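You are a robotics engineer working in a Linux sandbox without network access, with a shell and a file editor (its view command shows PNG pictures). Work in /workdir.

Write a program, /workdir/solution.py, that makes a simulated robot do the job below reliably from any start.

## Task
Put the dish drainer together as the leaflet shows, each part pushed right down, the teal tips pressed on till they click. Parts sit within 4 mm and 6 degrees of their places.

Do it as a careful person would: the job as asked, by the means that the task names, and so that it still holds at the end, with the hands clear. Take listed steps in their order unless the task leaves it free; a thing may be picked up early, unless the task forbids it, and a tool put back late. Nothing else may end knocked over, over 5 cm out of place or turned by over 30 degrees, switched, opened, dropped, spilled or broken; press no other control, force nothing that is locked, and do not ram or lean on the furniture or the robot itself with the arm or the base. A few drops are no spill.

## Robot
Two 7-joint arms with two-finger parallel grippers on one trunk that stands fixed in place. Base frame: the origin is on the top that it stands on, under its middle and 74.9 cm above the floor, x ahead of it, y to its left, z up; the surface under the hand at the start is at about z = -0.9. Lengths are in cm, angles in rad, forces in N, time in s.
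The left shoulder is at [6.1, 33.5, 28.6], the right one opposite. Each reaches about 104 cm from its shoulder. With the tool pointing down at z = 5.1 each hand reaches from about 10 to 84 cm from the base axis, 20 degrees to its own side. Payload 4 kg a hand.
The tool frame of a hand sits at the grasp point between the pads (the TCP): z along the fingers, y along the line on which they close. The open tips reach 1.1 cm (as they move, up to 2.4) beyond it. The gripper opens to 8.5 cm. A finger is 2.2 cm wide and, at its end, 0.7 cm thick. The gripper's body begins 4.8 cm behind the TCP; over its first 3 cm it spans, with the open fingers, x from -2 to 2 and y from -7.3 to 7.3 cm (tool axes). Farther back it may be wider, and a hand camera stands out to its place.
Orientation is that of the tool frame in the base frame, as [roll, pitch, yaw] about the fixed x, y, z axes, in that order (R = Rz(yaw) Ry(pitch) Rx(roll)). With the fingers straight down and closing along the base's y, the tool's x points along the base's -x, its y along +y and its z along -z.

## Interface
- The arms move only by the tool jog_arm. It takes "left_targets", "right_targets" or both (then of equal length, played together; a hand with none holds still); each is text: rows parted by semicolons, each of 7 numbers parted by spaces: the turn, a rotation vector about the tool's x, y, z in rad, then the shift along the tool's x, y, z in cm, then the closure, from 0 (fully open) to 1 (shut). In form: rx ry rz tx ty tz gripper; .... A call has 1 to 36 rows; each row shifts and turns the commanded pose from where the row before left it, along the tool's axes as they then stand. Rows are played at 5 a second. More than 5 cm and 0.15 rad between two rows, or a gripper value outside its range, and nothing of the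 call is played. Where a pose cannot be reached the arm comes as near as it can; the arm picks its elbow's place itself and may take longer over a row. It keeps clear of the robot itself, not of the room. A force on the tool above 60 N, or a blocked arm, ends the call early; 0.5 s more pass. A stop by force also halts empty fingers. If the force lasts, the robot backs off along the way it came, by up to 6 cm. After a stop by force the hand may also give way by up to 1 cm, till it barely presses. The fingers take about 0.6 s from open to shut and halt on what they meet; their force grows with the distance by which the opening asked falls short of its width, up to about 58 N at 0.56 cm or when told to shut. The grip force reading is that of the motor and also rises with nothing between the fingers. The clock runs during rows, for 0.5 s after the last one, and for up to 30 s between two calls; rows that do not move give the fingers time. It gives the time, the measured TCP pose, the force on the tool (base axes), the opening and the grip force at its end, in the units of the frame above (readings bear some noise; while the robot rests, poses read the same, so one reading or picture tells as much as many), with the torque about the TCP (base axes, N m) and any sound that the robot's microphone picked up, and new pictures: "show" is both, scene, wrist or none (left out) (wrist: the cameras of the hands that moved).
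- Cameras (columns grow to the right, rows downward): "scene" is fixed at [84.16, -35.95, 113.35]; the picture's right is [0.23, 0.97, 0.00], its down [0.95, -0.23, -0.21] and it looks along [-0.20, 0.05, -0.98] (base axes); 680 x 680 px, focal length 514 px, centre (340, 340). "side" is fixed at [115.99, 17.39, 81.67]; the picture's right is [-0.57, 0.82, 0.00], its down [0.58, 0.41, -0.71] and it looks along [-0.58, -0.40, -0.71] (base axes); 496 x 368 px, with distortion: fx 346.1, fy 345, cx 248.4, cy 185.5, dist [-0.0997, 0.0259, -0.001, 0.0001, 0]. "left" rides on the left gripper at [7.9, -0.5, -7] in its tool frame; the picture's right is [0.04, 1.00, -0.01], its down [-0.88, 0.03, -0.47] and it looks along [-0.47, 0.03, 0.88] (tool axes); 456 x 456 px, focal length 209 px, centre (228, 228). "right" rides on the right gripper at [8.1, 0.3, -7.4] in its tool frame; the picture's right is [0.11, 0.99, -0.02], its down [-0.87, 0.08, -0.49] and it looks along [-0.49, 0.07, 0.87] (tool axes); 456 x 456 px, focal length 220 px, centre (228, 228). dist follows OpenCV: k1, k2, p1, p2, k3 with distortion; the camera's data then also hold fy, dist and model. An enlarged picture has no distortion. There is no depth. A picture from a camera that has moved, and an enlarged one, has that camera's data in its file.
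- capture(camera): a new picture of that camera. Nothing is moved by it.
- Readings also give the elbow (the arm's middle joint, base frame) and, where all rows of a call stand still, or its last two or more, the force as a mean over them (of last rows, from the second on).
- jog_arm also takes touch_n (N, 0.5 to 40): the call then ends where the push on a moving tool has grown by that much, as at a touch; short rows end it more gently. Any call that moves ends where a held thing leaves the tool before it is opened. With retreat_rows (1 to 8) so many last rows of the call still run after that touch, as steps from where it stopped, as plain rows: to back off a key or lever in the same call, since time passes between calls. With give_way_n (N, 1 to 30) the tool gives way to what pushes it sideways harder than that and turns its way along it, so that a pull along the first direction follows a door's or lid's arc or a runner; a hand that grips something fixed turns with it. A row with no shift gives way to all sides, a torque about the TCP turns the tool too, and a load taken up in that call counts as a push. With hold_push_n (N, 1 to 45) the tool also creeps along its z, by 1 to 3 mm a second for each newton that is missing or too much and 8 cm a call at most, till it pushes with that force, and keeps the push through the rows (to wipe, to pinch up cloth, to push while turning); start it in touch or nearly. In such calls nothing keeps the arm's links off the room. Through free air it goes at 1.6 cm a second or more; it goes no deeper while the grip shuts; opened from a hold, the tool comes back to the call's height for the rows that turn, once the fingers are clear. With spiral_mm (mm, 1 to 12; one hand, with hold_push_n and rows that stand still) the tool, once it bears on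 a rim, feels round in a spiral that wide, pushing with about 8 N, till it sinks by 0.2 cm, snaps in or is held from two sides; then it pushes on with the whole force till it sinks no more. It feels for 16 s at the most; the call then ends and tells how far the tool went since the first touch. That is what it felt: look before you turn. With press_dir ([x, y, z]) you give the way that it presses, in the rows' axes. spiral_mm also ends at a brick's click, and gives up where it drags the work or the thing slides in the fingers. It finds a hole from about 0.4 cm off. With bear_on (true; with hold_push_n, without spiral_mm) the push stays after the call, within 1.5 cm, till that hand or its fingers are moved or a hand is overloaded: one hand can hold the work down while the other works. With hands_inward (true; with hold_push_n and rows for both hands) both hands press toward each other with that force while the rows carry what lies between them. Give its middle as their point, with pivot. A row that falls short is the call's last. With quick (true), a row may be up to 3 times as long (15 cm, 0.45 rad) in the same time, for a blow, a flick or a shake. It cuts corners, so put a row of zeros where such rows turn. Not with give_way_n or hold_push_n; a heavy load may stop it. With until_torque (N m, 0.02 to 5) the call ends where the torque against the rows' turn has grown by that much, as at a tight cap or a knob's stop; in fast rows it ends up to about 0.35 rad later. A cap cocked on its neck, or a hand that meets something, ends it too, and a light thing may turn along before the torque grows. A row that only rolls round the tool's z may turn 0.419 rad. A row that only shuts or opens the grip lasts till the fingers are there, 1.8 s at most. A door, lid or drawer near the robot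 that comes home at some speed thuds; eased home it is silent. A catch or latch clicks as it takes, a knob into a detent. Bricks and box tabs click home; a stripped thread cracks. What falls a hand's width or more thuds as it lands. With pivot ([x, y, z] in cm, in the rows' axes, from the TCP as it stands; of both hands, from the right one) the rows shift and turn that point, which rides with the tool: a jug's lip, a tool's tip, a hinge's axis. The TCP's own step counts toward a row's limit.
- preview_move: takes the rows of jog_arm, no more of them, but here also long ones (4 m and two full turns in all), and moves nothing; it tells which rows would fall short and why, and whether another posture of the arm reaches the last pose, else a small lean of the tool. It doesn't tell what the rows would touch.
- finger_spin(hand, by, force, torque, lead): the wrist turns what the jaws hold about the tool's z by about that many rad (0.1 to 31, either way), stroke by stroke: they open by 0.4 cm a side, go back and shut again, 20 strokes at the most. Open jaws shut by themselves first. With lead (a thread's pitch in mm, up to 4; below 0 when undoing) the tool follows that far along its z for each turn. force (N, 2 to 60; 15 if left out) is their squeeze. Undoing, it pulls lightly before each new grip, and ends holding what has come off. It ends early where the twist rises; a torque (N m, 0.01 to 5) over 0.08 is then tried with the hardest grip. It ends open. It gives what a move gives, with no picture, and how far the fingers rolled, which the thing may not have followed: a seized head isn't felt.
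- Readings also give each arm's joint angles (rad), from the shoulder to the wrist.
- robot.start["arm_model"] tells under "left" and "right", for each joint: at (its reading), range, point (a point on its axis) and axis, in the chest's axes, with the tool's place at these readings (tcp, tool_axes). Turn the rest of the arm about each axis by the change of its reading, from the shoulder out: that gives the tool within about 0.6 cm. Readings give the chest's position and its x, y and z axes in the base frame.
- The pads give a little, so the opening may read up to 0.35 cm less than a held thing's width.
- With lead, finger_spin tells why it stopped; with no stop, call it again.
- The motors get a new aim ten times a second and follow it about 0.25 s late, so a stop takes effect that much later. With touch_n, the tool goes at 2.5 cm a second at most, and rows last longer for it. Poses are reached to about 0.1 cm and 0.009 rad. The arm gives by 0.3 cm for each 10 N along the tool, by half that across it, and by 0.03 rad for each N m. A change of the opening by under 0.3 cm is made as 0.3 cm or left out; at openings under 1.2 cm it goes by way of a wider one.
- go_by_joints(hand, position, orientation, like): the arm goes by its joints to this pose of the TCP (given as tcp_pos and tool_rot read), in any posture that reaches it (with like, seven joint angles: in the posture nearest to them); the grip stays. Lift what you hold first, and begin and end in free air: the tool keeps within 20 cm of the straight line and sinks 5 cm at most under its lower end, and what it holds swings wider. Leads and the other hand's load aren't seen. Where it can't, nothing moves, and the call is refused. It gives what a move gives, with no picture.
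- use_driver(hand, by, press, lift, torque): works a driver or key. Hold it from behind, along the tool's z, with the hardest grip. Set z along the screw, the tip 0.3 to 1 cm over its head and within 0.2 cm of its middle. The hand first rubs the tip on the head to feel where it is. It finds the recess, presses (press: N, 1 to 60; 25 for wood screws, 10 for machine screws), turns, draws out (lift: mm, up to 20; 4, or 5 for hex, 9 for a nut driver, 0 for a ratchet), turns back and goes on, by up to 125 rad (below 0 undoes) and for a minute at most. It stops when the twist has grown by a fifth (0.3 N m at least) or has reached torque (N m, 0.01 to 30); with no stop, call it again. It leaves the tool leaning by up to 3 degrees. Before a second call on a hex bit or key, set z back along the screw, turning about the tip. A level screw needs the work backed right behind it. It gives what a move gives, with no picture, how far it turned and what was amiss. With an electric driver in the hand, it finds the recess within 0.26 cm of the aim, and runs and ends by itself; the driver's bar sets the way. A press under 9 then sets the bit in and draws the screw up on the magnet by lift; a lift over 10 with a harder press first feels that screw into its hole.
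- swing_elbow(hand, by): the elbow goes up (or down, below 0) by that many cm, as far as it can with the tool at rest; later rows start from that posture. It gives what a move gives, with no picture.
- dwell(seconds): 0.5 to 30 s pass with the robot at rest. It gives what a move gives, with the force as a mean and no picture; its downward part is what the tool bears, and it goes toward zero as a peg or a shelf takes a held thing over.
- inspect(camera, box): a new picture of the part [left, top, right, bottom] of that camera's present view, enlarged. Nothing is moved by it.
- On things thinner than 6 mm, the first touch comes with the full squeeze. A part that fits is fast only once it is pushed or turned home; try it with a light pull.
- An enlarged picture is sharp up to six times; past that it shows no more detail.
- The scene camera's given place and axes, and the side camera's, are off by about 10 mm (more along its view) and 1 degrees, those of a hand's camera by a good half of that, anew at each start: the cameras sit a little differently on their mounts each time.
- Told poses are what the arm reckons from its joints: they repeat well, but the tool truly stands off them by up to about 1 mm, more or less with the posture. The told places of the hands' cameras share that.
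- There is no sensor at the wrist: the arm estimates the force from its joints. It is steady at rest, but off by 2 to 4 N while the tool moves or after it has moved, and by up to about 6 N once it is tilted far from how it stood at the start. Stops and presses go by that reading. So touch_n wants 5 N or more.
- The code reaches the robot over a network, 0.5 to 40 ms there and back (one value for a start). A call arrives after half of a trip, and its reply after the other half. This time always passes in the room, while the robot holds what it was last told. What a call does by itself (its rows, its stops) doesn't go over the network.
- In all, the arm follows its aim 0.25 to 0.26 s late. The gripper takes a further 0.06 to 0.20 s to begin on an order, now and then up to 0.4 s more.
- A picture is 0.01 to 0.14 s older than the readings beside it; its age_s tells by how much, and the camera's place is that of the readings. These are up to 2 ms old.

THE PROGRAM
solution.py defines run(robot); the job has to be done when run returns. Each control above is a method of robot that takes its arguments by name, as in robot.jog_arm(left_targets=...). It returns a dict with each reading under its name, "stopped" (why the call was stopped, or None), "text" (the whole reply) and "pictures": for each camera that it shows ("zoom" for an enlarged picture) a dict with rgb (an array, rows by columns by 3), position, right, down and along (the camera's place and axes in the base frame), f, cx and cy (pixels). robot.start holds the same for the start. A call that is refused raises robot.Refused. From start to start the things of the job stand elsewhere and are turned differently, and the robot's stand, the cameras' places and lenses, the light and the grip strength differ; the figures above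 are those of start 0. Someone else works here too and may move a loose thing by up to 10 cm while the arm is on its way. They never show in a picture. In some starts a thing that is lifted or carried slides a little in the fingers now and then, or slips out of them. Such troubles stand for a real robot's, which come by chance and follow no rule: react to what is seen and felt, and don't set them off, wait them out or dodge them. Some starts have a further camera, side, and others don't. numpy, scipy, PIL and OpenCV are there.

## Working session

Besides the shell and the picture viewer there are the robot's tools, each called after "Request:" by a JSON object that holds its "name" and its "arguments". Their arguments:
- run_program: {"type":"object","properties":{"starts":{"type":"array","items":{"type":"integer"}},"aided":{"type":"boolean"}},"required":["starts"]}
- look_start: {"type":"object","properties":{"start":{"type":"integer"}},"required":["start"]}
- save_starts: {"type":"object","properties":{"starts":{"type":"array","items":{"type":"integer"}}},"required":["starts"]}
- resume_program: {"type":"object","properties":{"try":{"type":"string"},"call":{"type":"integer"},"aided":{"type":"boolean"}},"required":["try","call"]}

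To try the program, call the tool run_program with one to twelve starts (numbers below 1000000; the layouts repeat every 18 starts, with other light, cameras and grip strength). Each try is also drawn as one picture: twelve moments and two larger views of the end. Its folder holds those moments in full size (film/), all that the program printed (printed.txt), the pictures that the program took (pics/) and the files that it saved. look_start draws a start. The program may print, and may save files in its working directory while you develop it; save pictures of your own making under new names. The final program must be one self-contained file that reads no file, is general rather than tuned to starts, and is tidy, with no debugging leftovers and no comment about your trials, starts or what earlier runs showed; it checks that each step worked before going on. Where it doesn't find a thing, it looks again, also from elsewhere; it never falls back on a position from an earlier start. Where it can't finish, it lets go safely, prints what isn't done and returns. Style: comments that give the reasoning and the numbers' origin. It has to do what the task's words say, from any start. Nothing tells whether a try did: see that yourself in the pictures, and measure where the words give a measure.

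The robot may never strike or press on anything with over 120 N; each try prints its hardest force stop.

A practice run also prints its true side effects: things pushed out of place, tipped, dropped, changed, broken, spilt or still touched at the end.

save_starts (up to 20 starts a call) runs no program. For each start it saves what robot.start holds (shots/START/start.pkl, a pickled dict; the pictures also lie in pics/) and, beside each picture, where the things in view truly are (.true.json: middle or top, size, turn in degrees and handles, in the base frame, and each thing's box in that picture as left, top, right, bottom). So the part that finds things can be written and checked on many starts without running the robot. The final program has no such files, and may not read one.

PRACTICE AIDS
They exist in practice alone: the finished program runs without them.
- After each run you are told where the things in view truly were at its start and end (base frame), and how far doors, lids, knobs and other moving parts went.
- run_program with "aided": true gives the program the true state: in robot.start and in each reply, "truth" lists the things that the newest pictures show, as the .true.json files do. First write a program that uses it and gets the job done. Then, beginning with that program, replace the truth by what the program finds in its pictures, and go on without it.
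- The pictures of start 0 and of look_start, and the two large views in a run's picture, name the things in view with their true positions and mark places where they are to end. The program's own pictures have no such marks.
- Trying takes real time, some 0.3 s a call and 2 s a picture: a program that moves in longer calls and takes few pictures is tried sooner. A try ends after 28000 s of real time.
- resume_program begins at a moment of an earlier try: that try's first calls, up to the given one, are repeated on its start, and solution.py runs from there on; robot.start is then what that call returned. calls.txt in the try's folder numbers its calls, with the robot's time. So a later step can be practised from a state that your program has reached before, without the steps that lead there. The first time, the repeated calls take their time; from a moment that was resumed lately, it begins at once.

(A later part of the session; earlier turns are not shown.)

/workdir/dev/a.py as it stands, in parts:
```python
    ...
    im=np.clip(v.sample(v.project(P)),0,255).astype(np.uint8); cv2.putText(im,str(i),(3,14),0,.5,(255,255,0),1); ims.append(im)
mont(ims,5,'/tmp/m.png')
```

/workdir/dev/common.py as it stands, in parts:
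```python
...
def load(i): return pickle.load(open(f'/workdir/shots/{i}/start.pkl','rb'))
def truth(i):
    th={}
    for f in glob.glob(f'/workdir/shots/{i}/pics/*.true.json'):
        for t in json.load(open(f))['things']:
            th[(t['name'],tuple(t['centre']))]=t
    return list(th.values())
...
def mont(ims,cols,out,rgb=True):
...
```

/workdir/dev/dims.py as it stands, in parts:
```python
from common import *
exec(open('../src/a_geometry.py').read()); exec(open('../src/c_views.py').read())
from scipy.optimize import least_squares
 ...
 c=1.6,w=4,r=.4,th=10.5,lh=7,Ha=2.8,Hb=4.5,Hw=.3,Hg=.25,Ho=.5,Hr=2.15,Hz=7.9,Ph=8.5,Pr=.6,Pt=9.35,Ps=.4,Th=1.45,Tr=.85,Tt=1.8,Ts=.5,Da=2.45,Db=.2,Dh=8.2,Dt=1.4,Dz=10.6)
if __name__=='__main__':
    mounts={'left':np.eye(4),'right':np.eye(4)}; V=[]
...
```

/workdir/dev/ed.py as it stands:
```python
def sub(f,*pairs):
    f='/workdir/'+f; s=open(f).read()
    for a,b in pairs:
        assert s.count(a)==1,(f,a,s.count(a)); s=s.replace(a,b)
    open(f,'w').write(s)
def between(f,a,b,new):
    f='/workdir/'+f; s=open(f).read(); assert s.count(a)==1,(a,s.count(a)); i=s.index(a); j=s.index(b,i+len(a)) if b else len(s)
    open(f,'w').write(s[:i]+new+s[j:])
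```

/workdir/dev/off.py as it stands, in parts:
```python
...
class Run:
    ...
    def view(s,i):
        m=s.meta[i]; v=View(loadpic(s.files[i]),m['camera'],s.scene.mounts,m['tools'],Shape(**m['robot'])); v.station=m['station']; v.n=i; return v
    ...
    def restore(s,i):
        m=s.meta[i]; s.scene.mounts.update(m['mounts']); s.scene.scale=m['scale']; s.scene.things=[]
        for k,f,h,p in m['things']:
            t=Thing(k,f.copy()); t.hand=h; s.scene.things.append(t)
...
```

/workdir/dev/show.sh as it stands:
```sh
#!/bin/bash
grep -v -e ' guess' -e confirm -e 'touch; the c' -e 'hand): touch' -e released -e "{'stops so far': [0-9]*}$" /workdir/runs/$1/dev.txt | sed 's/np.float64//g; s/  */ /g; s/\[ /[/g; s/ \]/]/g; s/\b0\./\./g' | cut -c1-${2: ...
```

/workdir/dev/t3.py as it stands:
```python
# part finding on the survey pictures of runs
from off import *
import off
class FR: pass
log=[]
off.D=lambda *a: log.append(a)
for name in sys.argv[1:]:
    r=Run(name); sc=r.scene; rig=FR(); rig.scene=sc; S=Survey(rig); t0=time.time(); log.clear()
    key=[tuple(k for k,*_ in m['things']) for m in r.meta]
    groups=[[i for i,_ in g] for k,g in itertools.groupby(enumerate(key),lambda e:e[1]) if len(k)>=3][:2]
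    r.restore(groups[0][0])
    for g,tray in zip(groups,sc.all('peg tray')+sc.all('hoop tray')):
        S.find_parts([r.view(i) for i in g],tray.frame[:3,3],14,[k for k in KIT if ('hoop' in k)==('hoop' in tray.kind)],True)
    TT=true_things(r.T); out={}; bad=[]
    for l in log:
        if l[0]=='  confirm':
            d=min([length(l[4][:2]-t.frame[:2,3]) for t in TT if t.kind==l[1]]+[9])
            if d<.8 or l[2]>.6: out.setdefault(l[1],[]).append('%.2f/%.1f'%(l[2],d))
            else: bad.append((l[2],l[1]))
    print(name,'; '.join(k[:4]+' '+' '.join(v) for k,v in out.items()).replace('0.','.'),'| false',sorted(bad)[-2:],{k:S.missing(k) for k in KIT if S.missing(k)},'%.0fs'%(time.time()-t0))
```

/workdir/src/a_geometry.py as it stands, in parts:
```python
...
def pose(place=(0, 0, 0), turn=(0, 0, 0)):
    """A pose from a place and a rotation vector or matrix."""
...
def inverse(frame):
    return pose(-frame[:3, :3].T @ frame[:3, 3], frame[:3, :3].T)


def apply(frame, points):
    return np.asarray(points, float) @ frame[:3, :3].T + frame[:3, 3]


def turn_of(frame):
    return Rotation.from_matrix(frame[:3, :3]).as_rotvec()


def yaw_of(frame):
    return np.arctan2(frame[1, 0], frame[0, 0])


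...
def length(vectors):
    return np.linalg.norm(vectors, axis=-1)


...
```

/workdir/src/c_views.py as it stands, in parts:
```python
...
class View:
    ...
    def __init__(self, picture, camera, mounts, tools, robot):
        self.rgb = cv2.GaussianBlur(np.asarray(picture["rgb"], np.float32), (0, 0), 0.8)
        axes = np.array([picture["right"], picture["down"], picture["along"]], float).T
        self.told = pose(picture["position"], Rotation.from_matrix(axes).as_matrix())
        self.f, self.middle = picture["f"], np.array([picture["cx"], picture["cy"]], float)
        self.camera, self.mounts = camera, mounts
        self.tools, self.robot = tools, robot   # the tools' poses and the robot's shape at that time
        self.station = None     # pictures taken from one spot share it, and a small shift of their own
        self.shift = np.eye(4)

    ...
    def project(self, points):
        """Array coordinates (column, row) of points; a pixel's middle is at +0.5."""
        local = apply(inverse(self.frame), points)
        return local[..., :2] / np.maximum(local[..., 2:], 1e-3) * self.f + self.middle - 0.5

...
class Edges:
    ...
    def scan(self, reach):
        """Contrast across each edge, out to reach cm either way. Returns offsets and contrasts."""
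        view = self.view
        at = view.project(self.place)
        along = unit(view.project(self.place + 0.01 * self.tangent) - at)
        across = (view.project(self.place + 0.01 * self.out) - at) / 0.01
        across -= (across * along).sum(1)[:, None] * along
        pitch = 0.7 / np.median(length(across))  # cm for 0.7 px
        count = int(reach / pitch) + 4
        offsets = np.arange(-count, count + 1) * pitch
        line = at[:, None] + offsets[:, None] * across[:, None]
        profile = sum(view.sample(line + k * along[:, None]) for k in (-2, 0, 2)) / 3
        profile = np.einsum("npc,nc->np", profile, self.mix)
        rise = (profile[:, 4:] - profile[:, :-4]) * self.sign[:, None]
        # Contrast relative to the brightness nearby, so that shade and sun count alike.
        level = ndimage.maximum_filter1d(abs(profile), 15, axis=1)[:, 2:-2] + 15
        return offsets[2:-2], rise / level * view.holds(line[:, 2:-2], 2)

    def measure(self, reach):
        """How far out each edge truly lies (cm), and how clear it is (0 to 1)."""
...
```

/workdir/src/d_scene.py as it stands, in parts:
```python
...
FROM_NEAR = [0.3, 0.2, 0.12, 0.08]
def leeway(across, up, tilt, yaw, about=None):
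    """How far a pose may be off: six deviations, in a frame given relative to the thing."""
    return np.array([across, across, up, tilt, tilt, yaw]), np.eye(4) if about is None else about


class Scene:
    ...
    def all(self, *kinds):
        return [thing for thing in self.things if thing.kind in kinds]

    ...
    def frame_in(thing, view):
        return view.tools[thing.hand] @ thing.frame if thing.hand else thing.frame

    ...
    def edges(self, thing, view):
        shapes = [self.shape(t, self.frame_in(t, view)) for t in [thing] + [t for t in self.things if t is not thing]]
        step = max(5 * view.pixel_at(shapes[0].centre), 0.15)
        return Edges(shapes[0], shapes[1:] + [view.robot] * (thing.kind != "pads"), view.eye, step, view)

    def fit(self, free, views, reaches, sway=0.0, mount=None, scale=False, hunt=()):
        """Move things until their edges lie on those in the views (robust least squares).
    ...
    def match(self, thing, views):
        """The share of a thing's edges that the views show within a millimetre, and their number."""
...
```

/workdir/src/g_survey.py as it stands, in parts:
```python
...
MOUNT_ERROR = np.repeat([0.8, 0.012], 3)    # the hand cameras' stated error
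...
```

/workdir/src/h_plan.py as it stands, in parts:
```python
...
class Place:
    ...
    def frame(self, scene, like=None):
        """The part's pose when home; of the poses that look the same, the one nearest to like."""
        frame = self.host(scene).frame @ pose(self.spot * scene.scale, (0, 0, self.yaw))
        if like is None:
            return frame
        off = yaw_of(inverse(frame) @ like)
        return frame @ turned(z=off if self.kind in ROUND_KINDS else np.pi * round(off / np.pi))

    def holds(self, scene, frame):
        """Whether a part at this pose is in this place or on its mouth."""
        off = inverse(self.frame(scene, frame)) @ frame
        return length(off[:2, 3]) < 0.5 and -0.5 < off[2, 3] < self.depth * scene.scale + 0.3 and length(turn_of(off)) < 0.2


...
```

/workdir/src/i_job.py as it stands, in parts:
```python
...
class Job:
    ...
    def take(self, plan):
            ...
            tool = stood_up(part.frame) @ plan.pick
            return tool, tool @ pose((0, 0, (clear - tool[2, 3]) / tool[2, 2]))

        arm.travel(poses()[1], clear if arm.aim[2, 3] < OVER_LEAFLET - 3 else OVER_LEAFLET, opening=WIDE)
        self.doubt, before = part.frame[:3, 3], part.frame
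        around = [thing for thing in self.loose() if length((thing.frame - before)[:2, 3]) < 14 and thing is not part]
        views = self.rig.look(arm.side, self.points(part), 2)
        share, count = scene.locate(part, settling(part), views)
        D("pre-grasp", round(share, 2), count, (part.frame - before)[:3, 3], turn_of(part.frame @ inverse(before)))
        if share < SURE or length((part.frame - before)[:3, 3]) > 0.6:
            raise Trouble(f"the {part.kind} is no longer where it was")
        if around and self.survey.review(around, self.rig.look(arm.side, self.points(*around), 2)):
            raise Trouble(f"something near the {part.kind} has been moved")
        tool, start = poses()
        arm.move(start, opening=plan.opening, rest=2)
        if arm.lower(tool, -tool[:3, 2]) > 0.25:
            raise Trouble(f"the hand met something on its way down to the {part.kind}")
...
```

View /workdir/runs/012_start5/film.png

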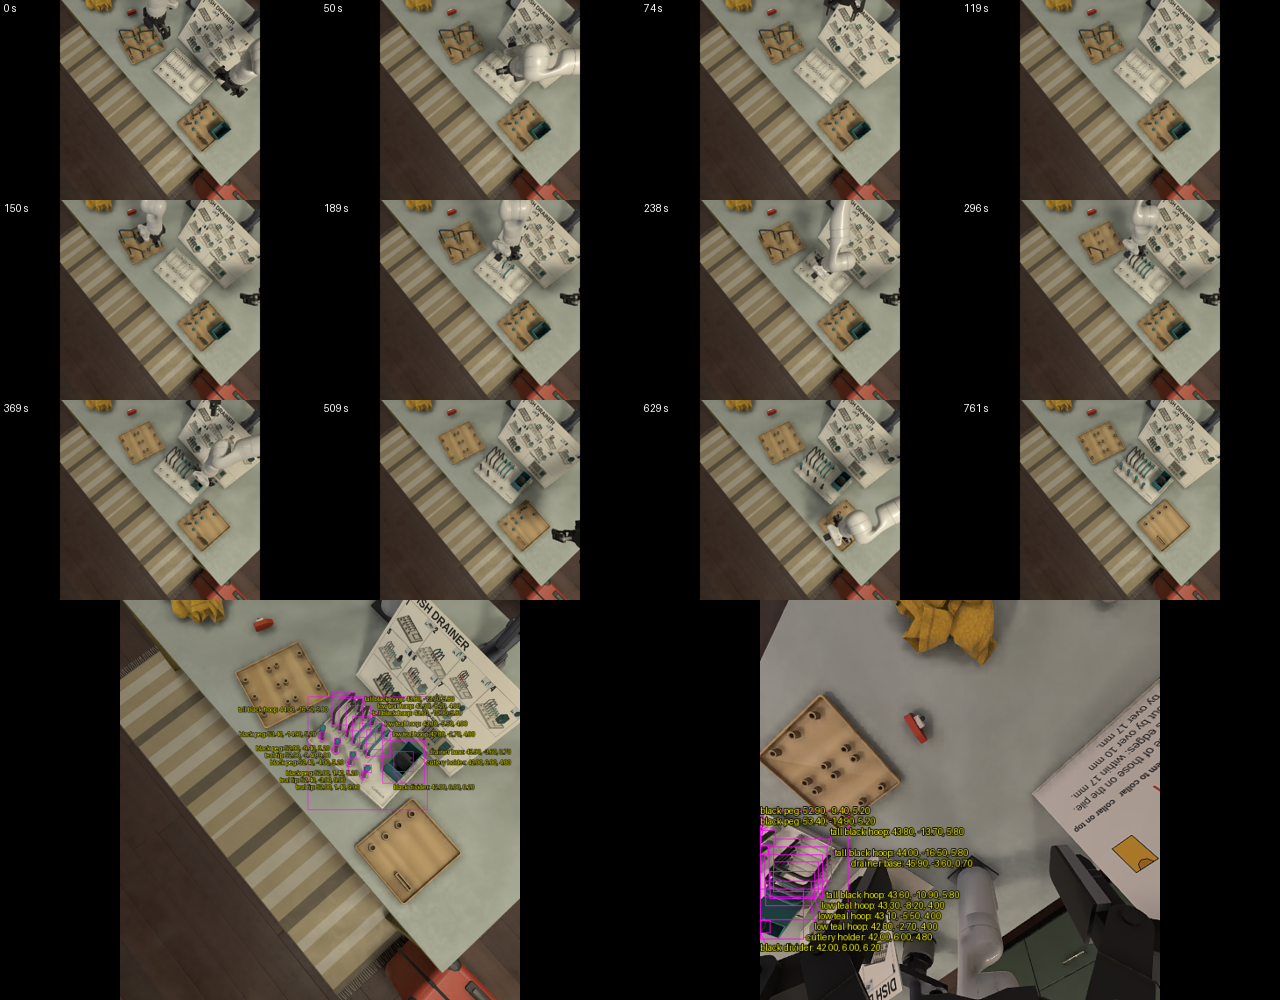

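```bash
cd /workdir/dev && cat common.py mont.py | head -50; python3 - <<'E'
from off import *
s=load(1); print(s['arm_model']['left']['range'], s['arm_model']['right']['range'])
print([t for t in truth(1) if 'divider' in t['name'] or 'tip' in t['name']][:2])
for n in ['012_start1','012_start3','012_start4','012_start5','010_start10']:
    r=Run(n); g=[]
    for i in range(50,len(r.meta),7):
        v=r.view(i); d=abs(v.rgb[:,3:]-v.rgb[:,:-3]); m=v.rgb[:,3:]
        g.append((v.camera=='left',np.median(d),np.median(d[m<60]) if (m<60).any() else np.nan,np.median(d[m>120]) if (m>120).any() else np.nan))
    g=np.array(g); print(n,len(r.meta),np.nanmedian(g[g[:,0]==1],0),np.nanmedian(g[g[:,0]==0],0))
E
```

```text
import json,pickle,numpy as np,glob,os,cv2
def starts(): return sorted(int(x) for x in os.listdir('/workdir/shots'))
def load(i): return pickle.load(open(f'/workdir/shots/{i}/start.pkl','rb'))
def truth(i):
    th={}
    for f in glob.glob(f'/workdir/shots/{i}/pics/*.true.json'):
        for t in json.load(open(f))['things']:
            th[(t['name'],tuple(t['centre']))]=t
    return list(th.values())
def loadpic(f):
    f=f.replace('.png','')
    p=json.load(open(f+'.json'))
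    for k in ('position','right','down','along','dist'):
        if k in p: p[k]=np.array(p[k],float)
    p['rgb']=cv2.imread(f+'.png')[:,:,::-1].copy()
    return p
def mont(ims,cols,out,rgb=True):
    h=max(i.shape[0] for i in ims); w=max(i.shape[1] for i in ims)
    L=[]
    for i in ims:
        if i.ndim==2: i=np.dstack([i]*3)
        c=np.zeros((h,w,3),np.uint8); c[:i.shape[0],:i.shape[1]]=i; L.append(c)
    while len(L)%cols: L.append(np.zeros_like(L[0]))
    m=np.vstack([np.hstack(L[i:i+cols]) for i in range(0,len(L),cols)])
    cv2.imwrite(out,m[:,:,::-1] if rgb else m)
import sys,cv2,numpy as np
# usage: mont.py out cols size files...
out,cols,size=sys.argv[1],int(sys.argv[2]),int(sys.argv[3])
ims=[]
for f in sys.argv[4:]:
    im=cv2.imread(f); h,w=im.shape[:2]; s=size/max(h,w)
    im=cv2.resize(im,(round(w*s),round(h*s)),interpolation=cv2.INTER_AREA if s<1 else cv2.INTER_CUBIC)
    c=np.zeros((size,size,3),np.uint8); c[:im.shape[0],:im.shape[1]]=im
    cv2.putText(c,'/'.join(f.split('/')[-3::2])[-34:],(3,12),0,0.4,(0,255,255),1)
    ims.append(c)
while len(ims)%cols: ims.append(np.zeros_like(ims[0]))
cv2.imwrite(out,np.vstack([np.hstack(ims[i:i+cols]) for i in range(0,len(ims),cols)]))
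[[-3.05433, 3.05433], [-2.19911, 2.19911], [-3.05433, 3.05433], [0.03491, 2.53073], [-3.05433, 3.05433], [-2.04204, 2.04204], [-3.05433, 3.05433]] [[-3.05433, 3.05433], [-2.19911, 2.19911], [-3.05433, 3.05433], [0.03491, 2.53073], [-3.05433, 3.05433], [-2.04204, 2.04204], [-3.05433, 3.05433]]
[{'name': 'black divider', 'centre': [56.9, 34.9, 4.9], 'size': [4.9, 0.4, 10.6], 'yaw': 124.0, 'tilt': 1, 'foot_top_z': [-0.4, 10.2], 'box': [277, 240, 311, 277]}, {'name': 'teal tip', 'centre': [60.3, 30.9, 0.5], 'size': [1.7, 1.7, 1.8], 'yaw': -141.0, 'tilt': 0, 'foot_top_z': [-0.4, 1.4], 'box': [260, 252, 269, 262]}]
012_start1 282 [1.    1.908 2.107 1.657] [0.    1.708 1.772 1.396]
012_start3 257 [1.    1.288 1.328 1.102] [0.    2.591 2.548 2.63 ]
012_start4 342 [1.    1.917 2.232 1.728] [0.    1.435 1.621 1.239]
012_start5 307 [1.    1.579 1.692 1.41 ] [0.    2.166 2.388 1.714]
010_start10 210 [1.    1.542 1.224 1.734] [0.    1.464 2.101 1.798]
```

```bash
cd /workdir/dev && cat > t7.py <<'E'
# replay the in-hand fits of runs, from the true grip and from slid ones
from off import *
import off
off.D=lambda *a:None
def sights(r):
    ix=[i for i,m in enumerate(r.meta[:-1]) if any(h for _,_,h,_ in m['things'])]
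    for i in ix:
        h=[h for _,_,h,_ in r.meta[i]['things'] if h][0]; a,b=r.meta[i],r.meta[i+1]
        if a['camera']==h and b['camera']!=h and b['call']==a['call']+1: yield i
def setup(r,i):
    r.restore(i); sc=r.scene; part=[t for t in sc.things if t.hand][0]; views=[r.view(i),r.view(i+1)]
    for t,m in zip(sc.things,r.meta[i]['things']): t.place=m[3] or None
    w=sc.frame_in(part,views[0])
    host=sc.base if part.kind not in('tip','divider') else min(sc.all('peg' if part.kind=='tip' else 'holder'),key=lambda t:length((t.frame-w)[:2,3]))
    return sc,part,host,views
def infree(sc,part,host):
    play=np.array([0.2,0.03,0.2,0.03 if 'hoop' in part.kind else .01,.06,.005])
    return {host: leeway(0.2, 0.05, 0.02, 0.02), sc.base: leeway(0.3, 0.05, 1e-4, 0.01), part:(play,inverse(part.frame)@pose((0,0,1.5)))}
if __name__=='__main__':
  for name in sys.argv[1:]:
    r=Run(name); out={}; t0=time.time()
    for i in sights(r):
        sc,part,host,views=setup(r,i)
        res=sc.fit(infree(sc,part,host),views,[.4]+FROM_NEAR,sway=.1,hunt=[part]); f=part.frame; w=[]
        for d in((1,0,0),(-1,0,0),(0,0,1),(0,0,-1)):
            part.frame=pose(d)@f; w.append(sc.match(part,views)[0])
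        out.setdefault(part.kind,[]).append((res[part][0],res[host][0],res[sc.base][0],max(w)))
    print(name,'; '.join('%s %s'%(k[:4],'/'.join('%.2f'%x for x in (*np.min(v,0)[:3],np.max(v,0)[3]))) for k,v in out.items()).replace('0.','.'),'%.0fs'%(time.time()-t0))
E
R="012_start3 012_start5 010_start10"
python3 t7.py $R
python3 - <<'E'
from ed import *
sub('src/c_views.py',('''        axes = np.array([picture["right"]''','''        self.grain = np.median(abs(self.rgb[:, 3:] - self.rgb[:, :-3]))     # most of a picture is plain
        axes = np.array([picture["right"]'''),
('''        rise = (profile[:, 4:] - profile[:, :-4]) * self.sign[:, None]
''','''        rise = (profile[:, 4:] - profile[:, :-4]) * self.sign[:, None] - view.grain
'''))
E
(python3 t7.py $R > /tmp/a.txt & python3 t3.py $R 007_start26 > /tmp/b.txt; wait); cat /tmp/a.txt /tmp/b.txt
```

```text
012_start3 low  .92/.96/.96/.67; tall .91/.90/.90/.76; hold .89/.82/.82/.51 5s
012_start5 low  .95/.95/.95/.71; tall .96/.91/.91/.87; hold .89/.82/.82/.47; divi .89/.97/.84/.77; peg .91/.83/.83/.94; tip .20/.91/.80/1.00 11s
010_start10 low  .95/.87/.87/.72; tall .96/.82/.82/.76; hold .90/.78/.78/.50; divi .99/.91/.87/.87; peg .91/.55/.55/.87; tip .00/.17/.61/.44 13s
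012_start3 low  .91/.95/.95/.64; tall .90/.89/.89/.76; hold .88/.81/.81/.44 10s
012_start5 low  .93/.95/.95/.69; tall .96/.90/.90/.86; hold .88/.81/.81/.41; divi .87/.97/.84/.73; peg .91/.82/.82/.92; tip .20/.91/.78/1.00 23s
010_start10 low  .94/.87/.87/.70; tall .95/.81/.81/.75; hold .88/.77/.77/.47; divi .99/.90/.83/.87; peg .93/.53/.53/.87; tip .00/.14/.59/.36 16s
012_start3 hold .96/.1; divi .82/.2; peg .83/.1 .79/.1 .76/.1 .92/.2; tip .93/.2 .96/4.3 .96/.1 .92/.1; tall .94/.1 .94/.1 .94/.1; low  .88/.1 .94/.1 .96/.1 | false [] {} 12s
012_start5 hold .90/.0; divi .77/.1; peg .74/.1 .74/.1 .80/.1 .70/.2; tip .89/7.3 .87/.0 .91/.1 .87/.1; tall .93/.0 .88/.0 .88/.1; low  .91/.1 .98/.1 .92/.1 | false [(0.28, 'divider'), (0.29, 'divider')] {} 14s
010_start10 hold .98/.1; divi .85/.2; peg .89/.0 .89/.1 .90/.1 .95/.0; tip .92/.0 .90/.1 .87/.1 .92/6.3; tall .88/.0 .92/.1 .88/.0; low  .96/.1 .93/.1 .97/.0 | false [] {} 12s
007_start26  | false [] {'tip': 1} 0s
```

```bash
cd /workdir/dev && python3 - <<'E'
from t7 import *
r=Run('012_start5')
i0=[i for i,m in enumerate(r.meta) if m['call']>=120][0]; r.restore(i0); sc=r.scene
peg=sc.all('peg')[3]; ims=[]
for v in r.views(68,95):
    p=v.project(apply(peg.frame,[0,0,5]))
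    if v.holds(p,20):
        S=4;x,y=p.astype(int); M=np.array([[S,0,-S*(x-45)],[0,S,-S*(y-45)]],float)
        im=cv2.warpAffine(np.clip(v.rgb*1.5,0,255).astype(np.uint8),M,(360,360),flags=cv2.INTER_CUBIC)
        e=sc.edges(peg,v); o,c=e.measure(.2)
        for q,oo,cc in zip(v.project(e.place),o,c):
            q=M@np.r_[q,1]; cv2.circle(im,(int(q[0]),int(q[1])),2,(0,255,0) if cc>.4 and abs(oo)<.1 else (255,0,0),-1)
        ims.append(im)
ims=ims[:4]
for v in r.views(625,626)+r.views(634,635): ims.append(cv2.resize(np.clip(v.rgb*1.6,0,255).astype(np.uint8),(360,360)))
mont(ims,4,'/tmp/m.png')
E
```

```text
(no output)
```

View /tmp/m.png

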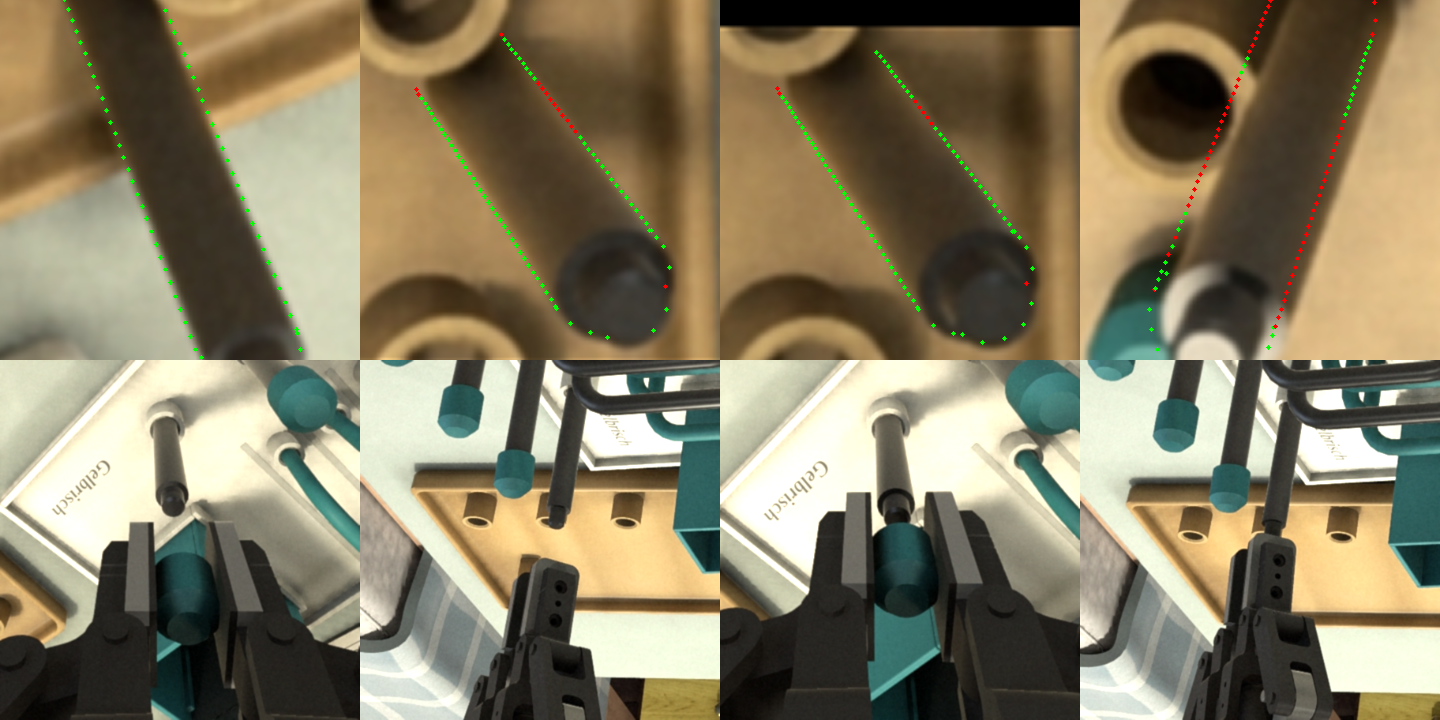

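```bash
cd /workdir/dev && cat > t8.py <<'E'
from off import *
for name in sys.argv[1:]:
    r=Run(name); sc=r.scene
    i0=[i for i,m in enumerate(r.meta) if len(m['things'])>=19][0]
    print(name,*[l.split()[2]+l[l.rindex('['):-1] for l in open(r.d+'/dev.txt') if 'CAL' in l])
    for cam in('left','right'):
        r.restore(i0)
        vs=[r.view(i) for i,m in enumerate(r.meta[:i0]) if m['camera']==cam and len(m['things'])>=3]
        if not vs: continue
        mid=np.mean([v.eye for v in vs],0)
        th=[t for t in sc.things if t.kind!='base' and length(t.frame[:2,3]-mid[:2])<16]
        before=np.mean([sc.match(t,vs)[0] for t in th]); m0=sc.mounts[cam].copy()
        res=sc.fit({t:leeway(.5,.1,1e-4,.05) for t in th},vs,FROM_NEAR,.03,(cam,MOUNT_ERROR))
        print('  ',cam,len(vs),len(th),'share %.2f -> %.2f'%(before,np.mean([x[0] for x in res.values()])),m0[:3,3],turn_of(m0),'->',sc.mounts[cam][:3,3],turn_of(sc.mounts[cam]),'shift',np.abs([v.shift[:3,3] for v in vs]).max(0))
E
(python3 t8.py 012_start5 012_start3 > /tmp/a.txt & python3 t8.py 012_start1 012_start4 > /tmp/b.txt; wait); cat /tmp/a.txt /tmp/b.txt
```

```text
012_start5 CAL0[ 0.008  0.001 -0.003] CAL1[1.    0.874] 21 CAL0[-0.     0.001 -0.005] CAL1[1.    0.859] 21
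   left 20 11 share 0.80 -> 0.90 [-0.345  0.632 -0.336] [ 0.006  0.002 -0.007] -> [-0.541  0.707 -0.517] [ 0.007  0.005 -0.015] shift [0.052 0.04  0.046]
   right 20 7 share 0.92 -> 0.92 [ 0.785  0.209 -0.303] [-0.002 -0.001  0.005] -> [ 0.752  0.32  -0.324] [ 0.001 -0.001  0.004] shift [0.016 0.015 0.021]
012_start3 CAL0[0.002 0.002 0.01 ] CAL1[0.999 0.838] 21 CAL0[-0.014  0.012  0.001] CAL1[1.    0.891] 21
   left 20 11 share 0.87 -> 0.90 [-0.677  0.31   0.698] [0.    0.003 0.003] -> [-0.7    0.456  0.379] [ 0.003  0.004 -0.001] shift [0.039 0.066 0.052]
   right 20 7 share 0.90 -> 0.91 [-0.119  0.049  0.192] [-0.016  0.011  0.008] -> [-0.04  0.09  0.17] [-0.014  0.009  0.009] shift [0.009 0.014 0.022]
012_start1 CAL0[-0.004 -0.007  0.004] CAL1[1.  0.9] 21 CAL0[ 0.012  0.008 -0.005] CAL1[1.    0.902] 21
   left 20 11 share 0.89 -> 0.93 [ 0.4   -0.075  0.205] [-0.007 -0.007  0.003] -> [ 0.383  0.106 -0.053] [-0.004 -0.005 -0.001] shift [0.025 0.039 0.045]
   right 20 7 share 0.93 -> 0.93 [-0.453 -0.591 -0.161] [0.01  0.006 0.   ] -> [-0.491 -0.451 -0.169] [0.013 0.007 0.001] shift [0.009 0.027 0.015]
012_start4 CAL0[-0.    -0.017  0.017] CAL1[1.   0.85] 21 CAL0[ 0.004 -0.003 -0.009] CAL1[0.999 0.865] 21
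   left 20 11 share 0.89 -> 0.91 [-0.134 -0.878 -0.574] [-0.003 -0.017  0.017] -> [-0.182 -0.728 -0.728] [-0.001 -0.016  0.012] shift [0.018 0.031 0.032]
   right 20 7 share 0.93 -> 0.93 [-0.133  0.229 -0.467] [ 0.002 -0.003 -0.006] -> [-0.059  0.338 -0.509] [ 0.005 -0.006 -0.005] shift [0.012 0.013 0.041]
```

```bash
cd /workdir/dev && cat > t9.py <<'E'
# pre-grasp fits from the clean survey poses
from off import *
for name in sys.argv[1:]:
    r=Run(name); sc=r.scene
    i0=[i for i,m in enumerate(r.meta) if len(m['things'])>=19][0]; clean=[(k,f) for k,f,_,_ in r.meta[i0]['things']]
    out=[]; L=open(r.d+'/dev.txt').read().split('\n')
    for n,l in enumerate(L):
        if 'pre-grasp' in l:
            c=int(l.split()[1][1:]); i=[i for i,m in enumerate(r.meta) if m['call']==c][0]
            p=[x for x in L[:n] if 'PLAN' in x][-1]; at=np.array(p[p.index('[')+1:p.index(']')].split(),float)
            r.restore(i); part=min(sc.things,key=lambda t:length(t.frame[:3,3]-at))
            for t,m in zip(sc.things,r.meta[i]['things']):
                f=min([f for k,f in clean if k==t.kind],key=lambda f:length((f-t.frame)[:3,3]))
                if length((f-t.frame)[:3,3])<1.2 and t.kind!='base': t.frame=pose(apply(f,[0,0,3])-[0,0,3],(0,0,yaw_of(f)))
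            b=part.frame; s,cn=sc.fit({part:leeway(.02,1e-4,1e-4,.005)},[r.view(i)],[.4]+FROM_NEAR)[part]
            out.append('%s %.2f/%.2f'%(part.kind[:3],s,length((part.frame-b)[:3,3])))
    print(name,' '.join(out).replace('0.','.'))
E
python3 t9.py 012_start1 012_start3 012_start4 012_start5 010_start10 > /tmp/a.txt &
cat > t10.py <<'E'
from t7 import *
rng=np.random.default_rng(0)
for name in sys.argv[1:]:
    r=Run(name); out=[]; t0=time.time()
    for i in list(sights(r))[1::2]:
        sc,part,host,views=setup(r,i); C=pose((0,0,1.5))
        res=sc.fit(infree(sc,part,host),views,[.4]+FROM_NEAR,sway=.1,hunt=[part]); true=part.frame
        sc,part,host,views=setup(r,i); a=rng.uniform(0,6.3)
        grip=part.frame=C@pose((1.2*np.cos(a),0,1.2*np.sin(a)),(0,rng.uniform(-.2,.2),0))@inverse(C)@true
        res=sc.fit(infree(sc,part,host),views,[.4]+FROM_NEAR,sway=.1,hunt=[part]); s0,c0=res[part]
        fits=[(c0*(s0-.5)+2,part.frame)]
        for x,z,th in itertools.product((-.9,0,.9),(-.9,0,.9),(-.15,.15)):
            part.frame=C@pose((x,0,z),(0,th,0))@inverse(C)@grip
            spec=np.array([.35,.03,.35,.03,.1,.005]),inverse(part.frame)@C
            s,c=sc.fit({part:spec},views,[.2],hunt=[part])[part]; fits.append((c*(s-.5),part.frame))
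        part.frame=max(fits,key=lambda f:f[0])[1]
        s,c=sc.fit(infree(sc,part,host),views,FROM_NEAR,sway=.1)[part]
        out.append('%s %.2f>%.2f/%.2f'%(part.kind[:3],s0,s,length((part.frame-true)[:3,3])))
    print(name,' '.join(out).replace('0.','.'),'%.0fs'%(time.time()-t0))
E
python3 t10.py 012_start5 012_start1; wait; cat /tmp/a.txt
```

```text
012_start5 low .30>.95/.00 low .94>.94/.00 low .39>.93/.00 tal .97>.98/.01 tal .50>.97/.01 tal .78>.96/.01 hol .53>.90/.16 div .74>.87/.00 peg .88>.92/.04 peg .91>.94/.03 peg .93>.93/.00 peg .83>.91/.00 tip .20>.87/.00 tip .80>.80/.01 tip .26>.76/.01 tip .00>.73/.48 tip .37>.62/.52 29s
012_start1 low .93>.95/.00 low .57>.95/.01 low .69>.96/.01 tal .96>.95/.01 tal .51>.95/.02 tal .85>.99/.00 hol .50>.98/.00 div .40>1.00/.01 peg .90>.98/.02 peg .81>1.00/.01 peg .79>.97/.01 peg 1.00>1.00/.03 tip .88>.88/.12 tip .81>.80/.00 tip .33>.86/.08 tip .61>.71/.05 23s
012_start1 low .97/.04 low .97/.03 low 1.00/.02 tal .92/.01 tal .99/.01 tal .98/.01 hol .99/.09 div .43/.02 peg .74/.06 peg .89/.02 peg .98/.03 peg .99/.02 tip 1.00/.11 tip 1.00/.05 tip 1.00/.07 tip 1.00/.08
012_start3 low .92/.06 low 1.00/.05 low .98/.03 tal .94/.05 tal .94/.02 tal .99/.05 hol .92/.03 div .91/.03 div .88/.01 div .89/.04 div .91/.02
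012_start4 low .99/.01 low 1.00/.03 low .95/.01 tal .93/.05 tal .93/.03 tal .91/.00 tal .91/.04 tal .33/.00 hol .99/.05 div .50/.05 peg .95/.05 peg .75/.05 peg .77/.03 peg .91/.02 tip 1.00/.10 tip 1.00/.06 tip 1.00/.07 tip .95/.07 tip .08/.01
012_start5 low .97/.02 low 1.00/.00 low .95/.04 tal .98/.03 tal .92/.06 tal .99/.06 hol .96/.05 div .40/.04 peg .85/.02 peg .80/.05 peg .84/.09 peg .85/.10 peg .76/.07 tip 1.00/.02 tip 1.00/.08 tip 1.00/.09 tip 1.00/.03
010_start10 low .99/.00 low .95/.01 low .89/.03 tal .90/.02 tal .80/.02 tal .86/.04 hol .99/.04 div .56/.04 peg .95/.02 peg .99/.15 peg .96/.06 peg .99/.13 tip 1.00/.13 tip 1.00/.12 tip 1.00/.13 tip 1.00/.11
```

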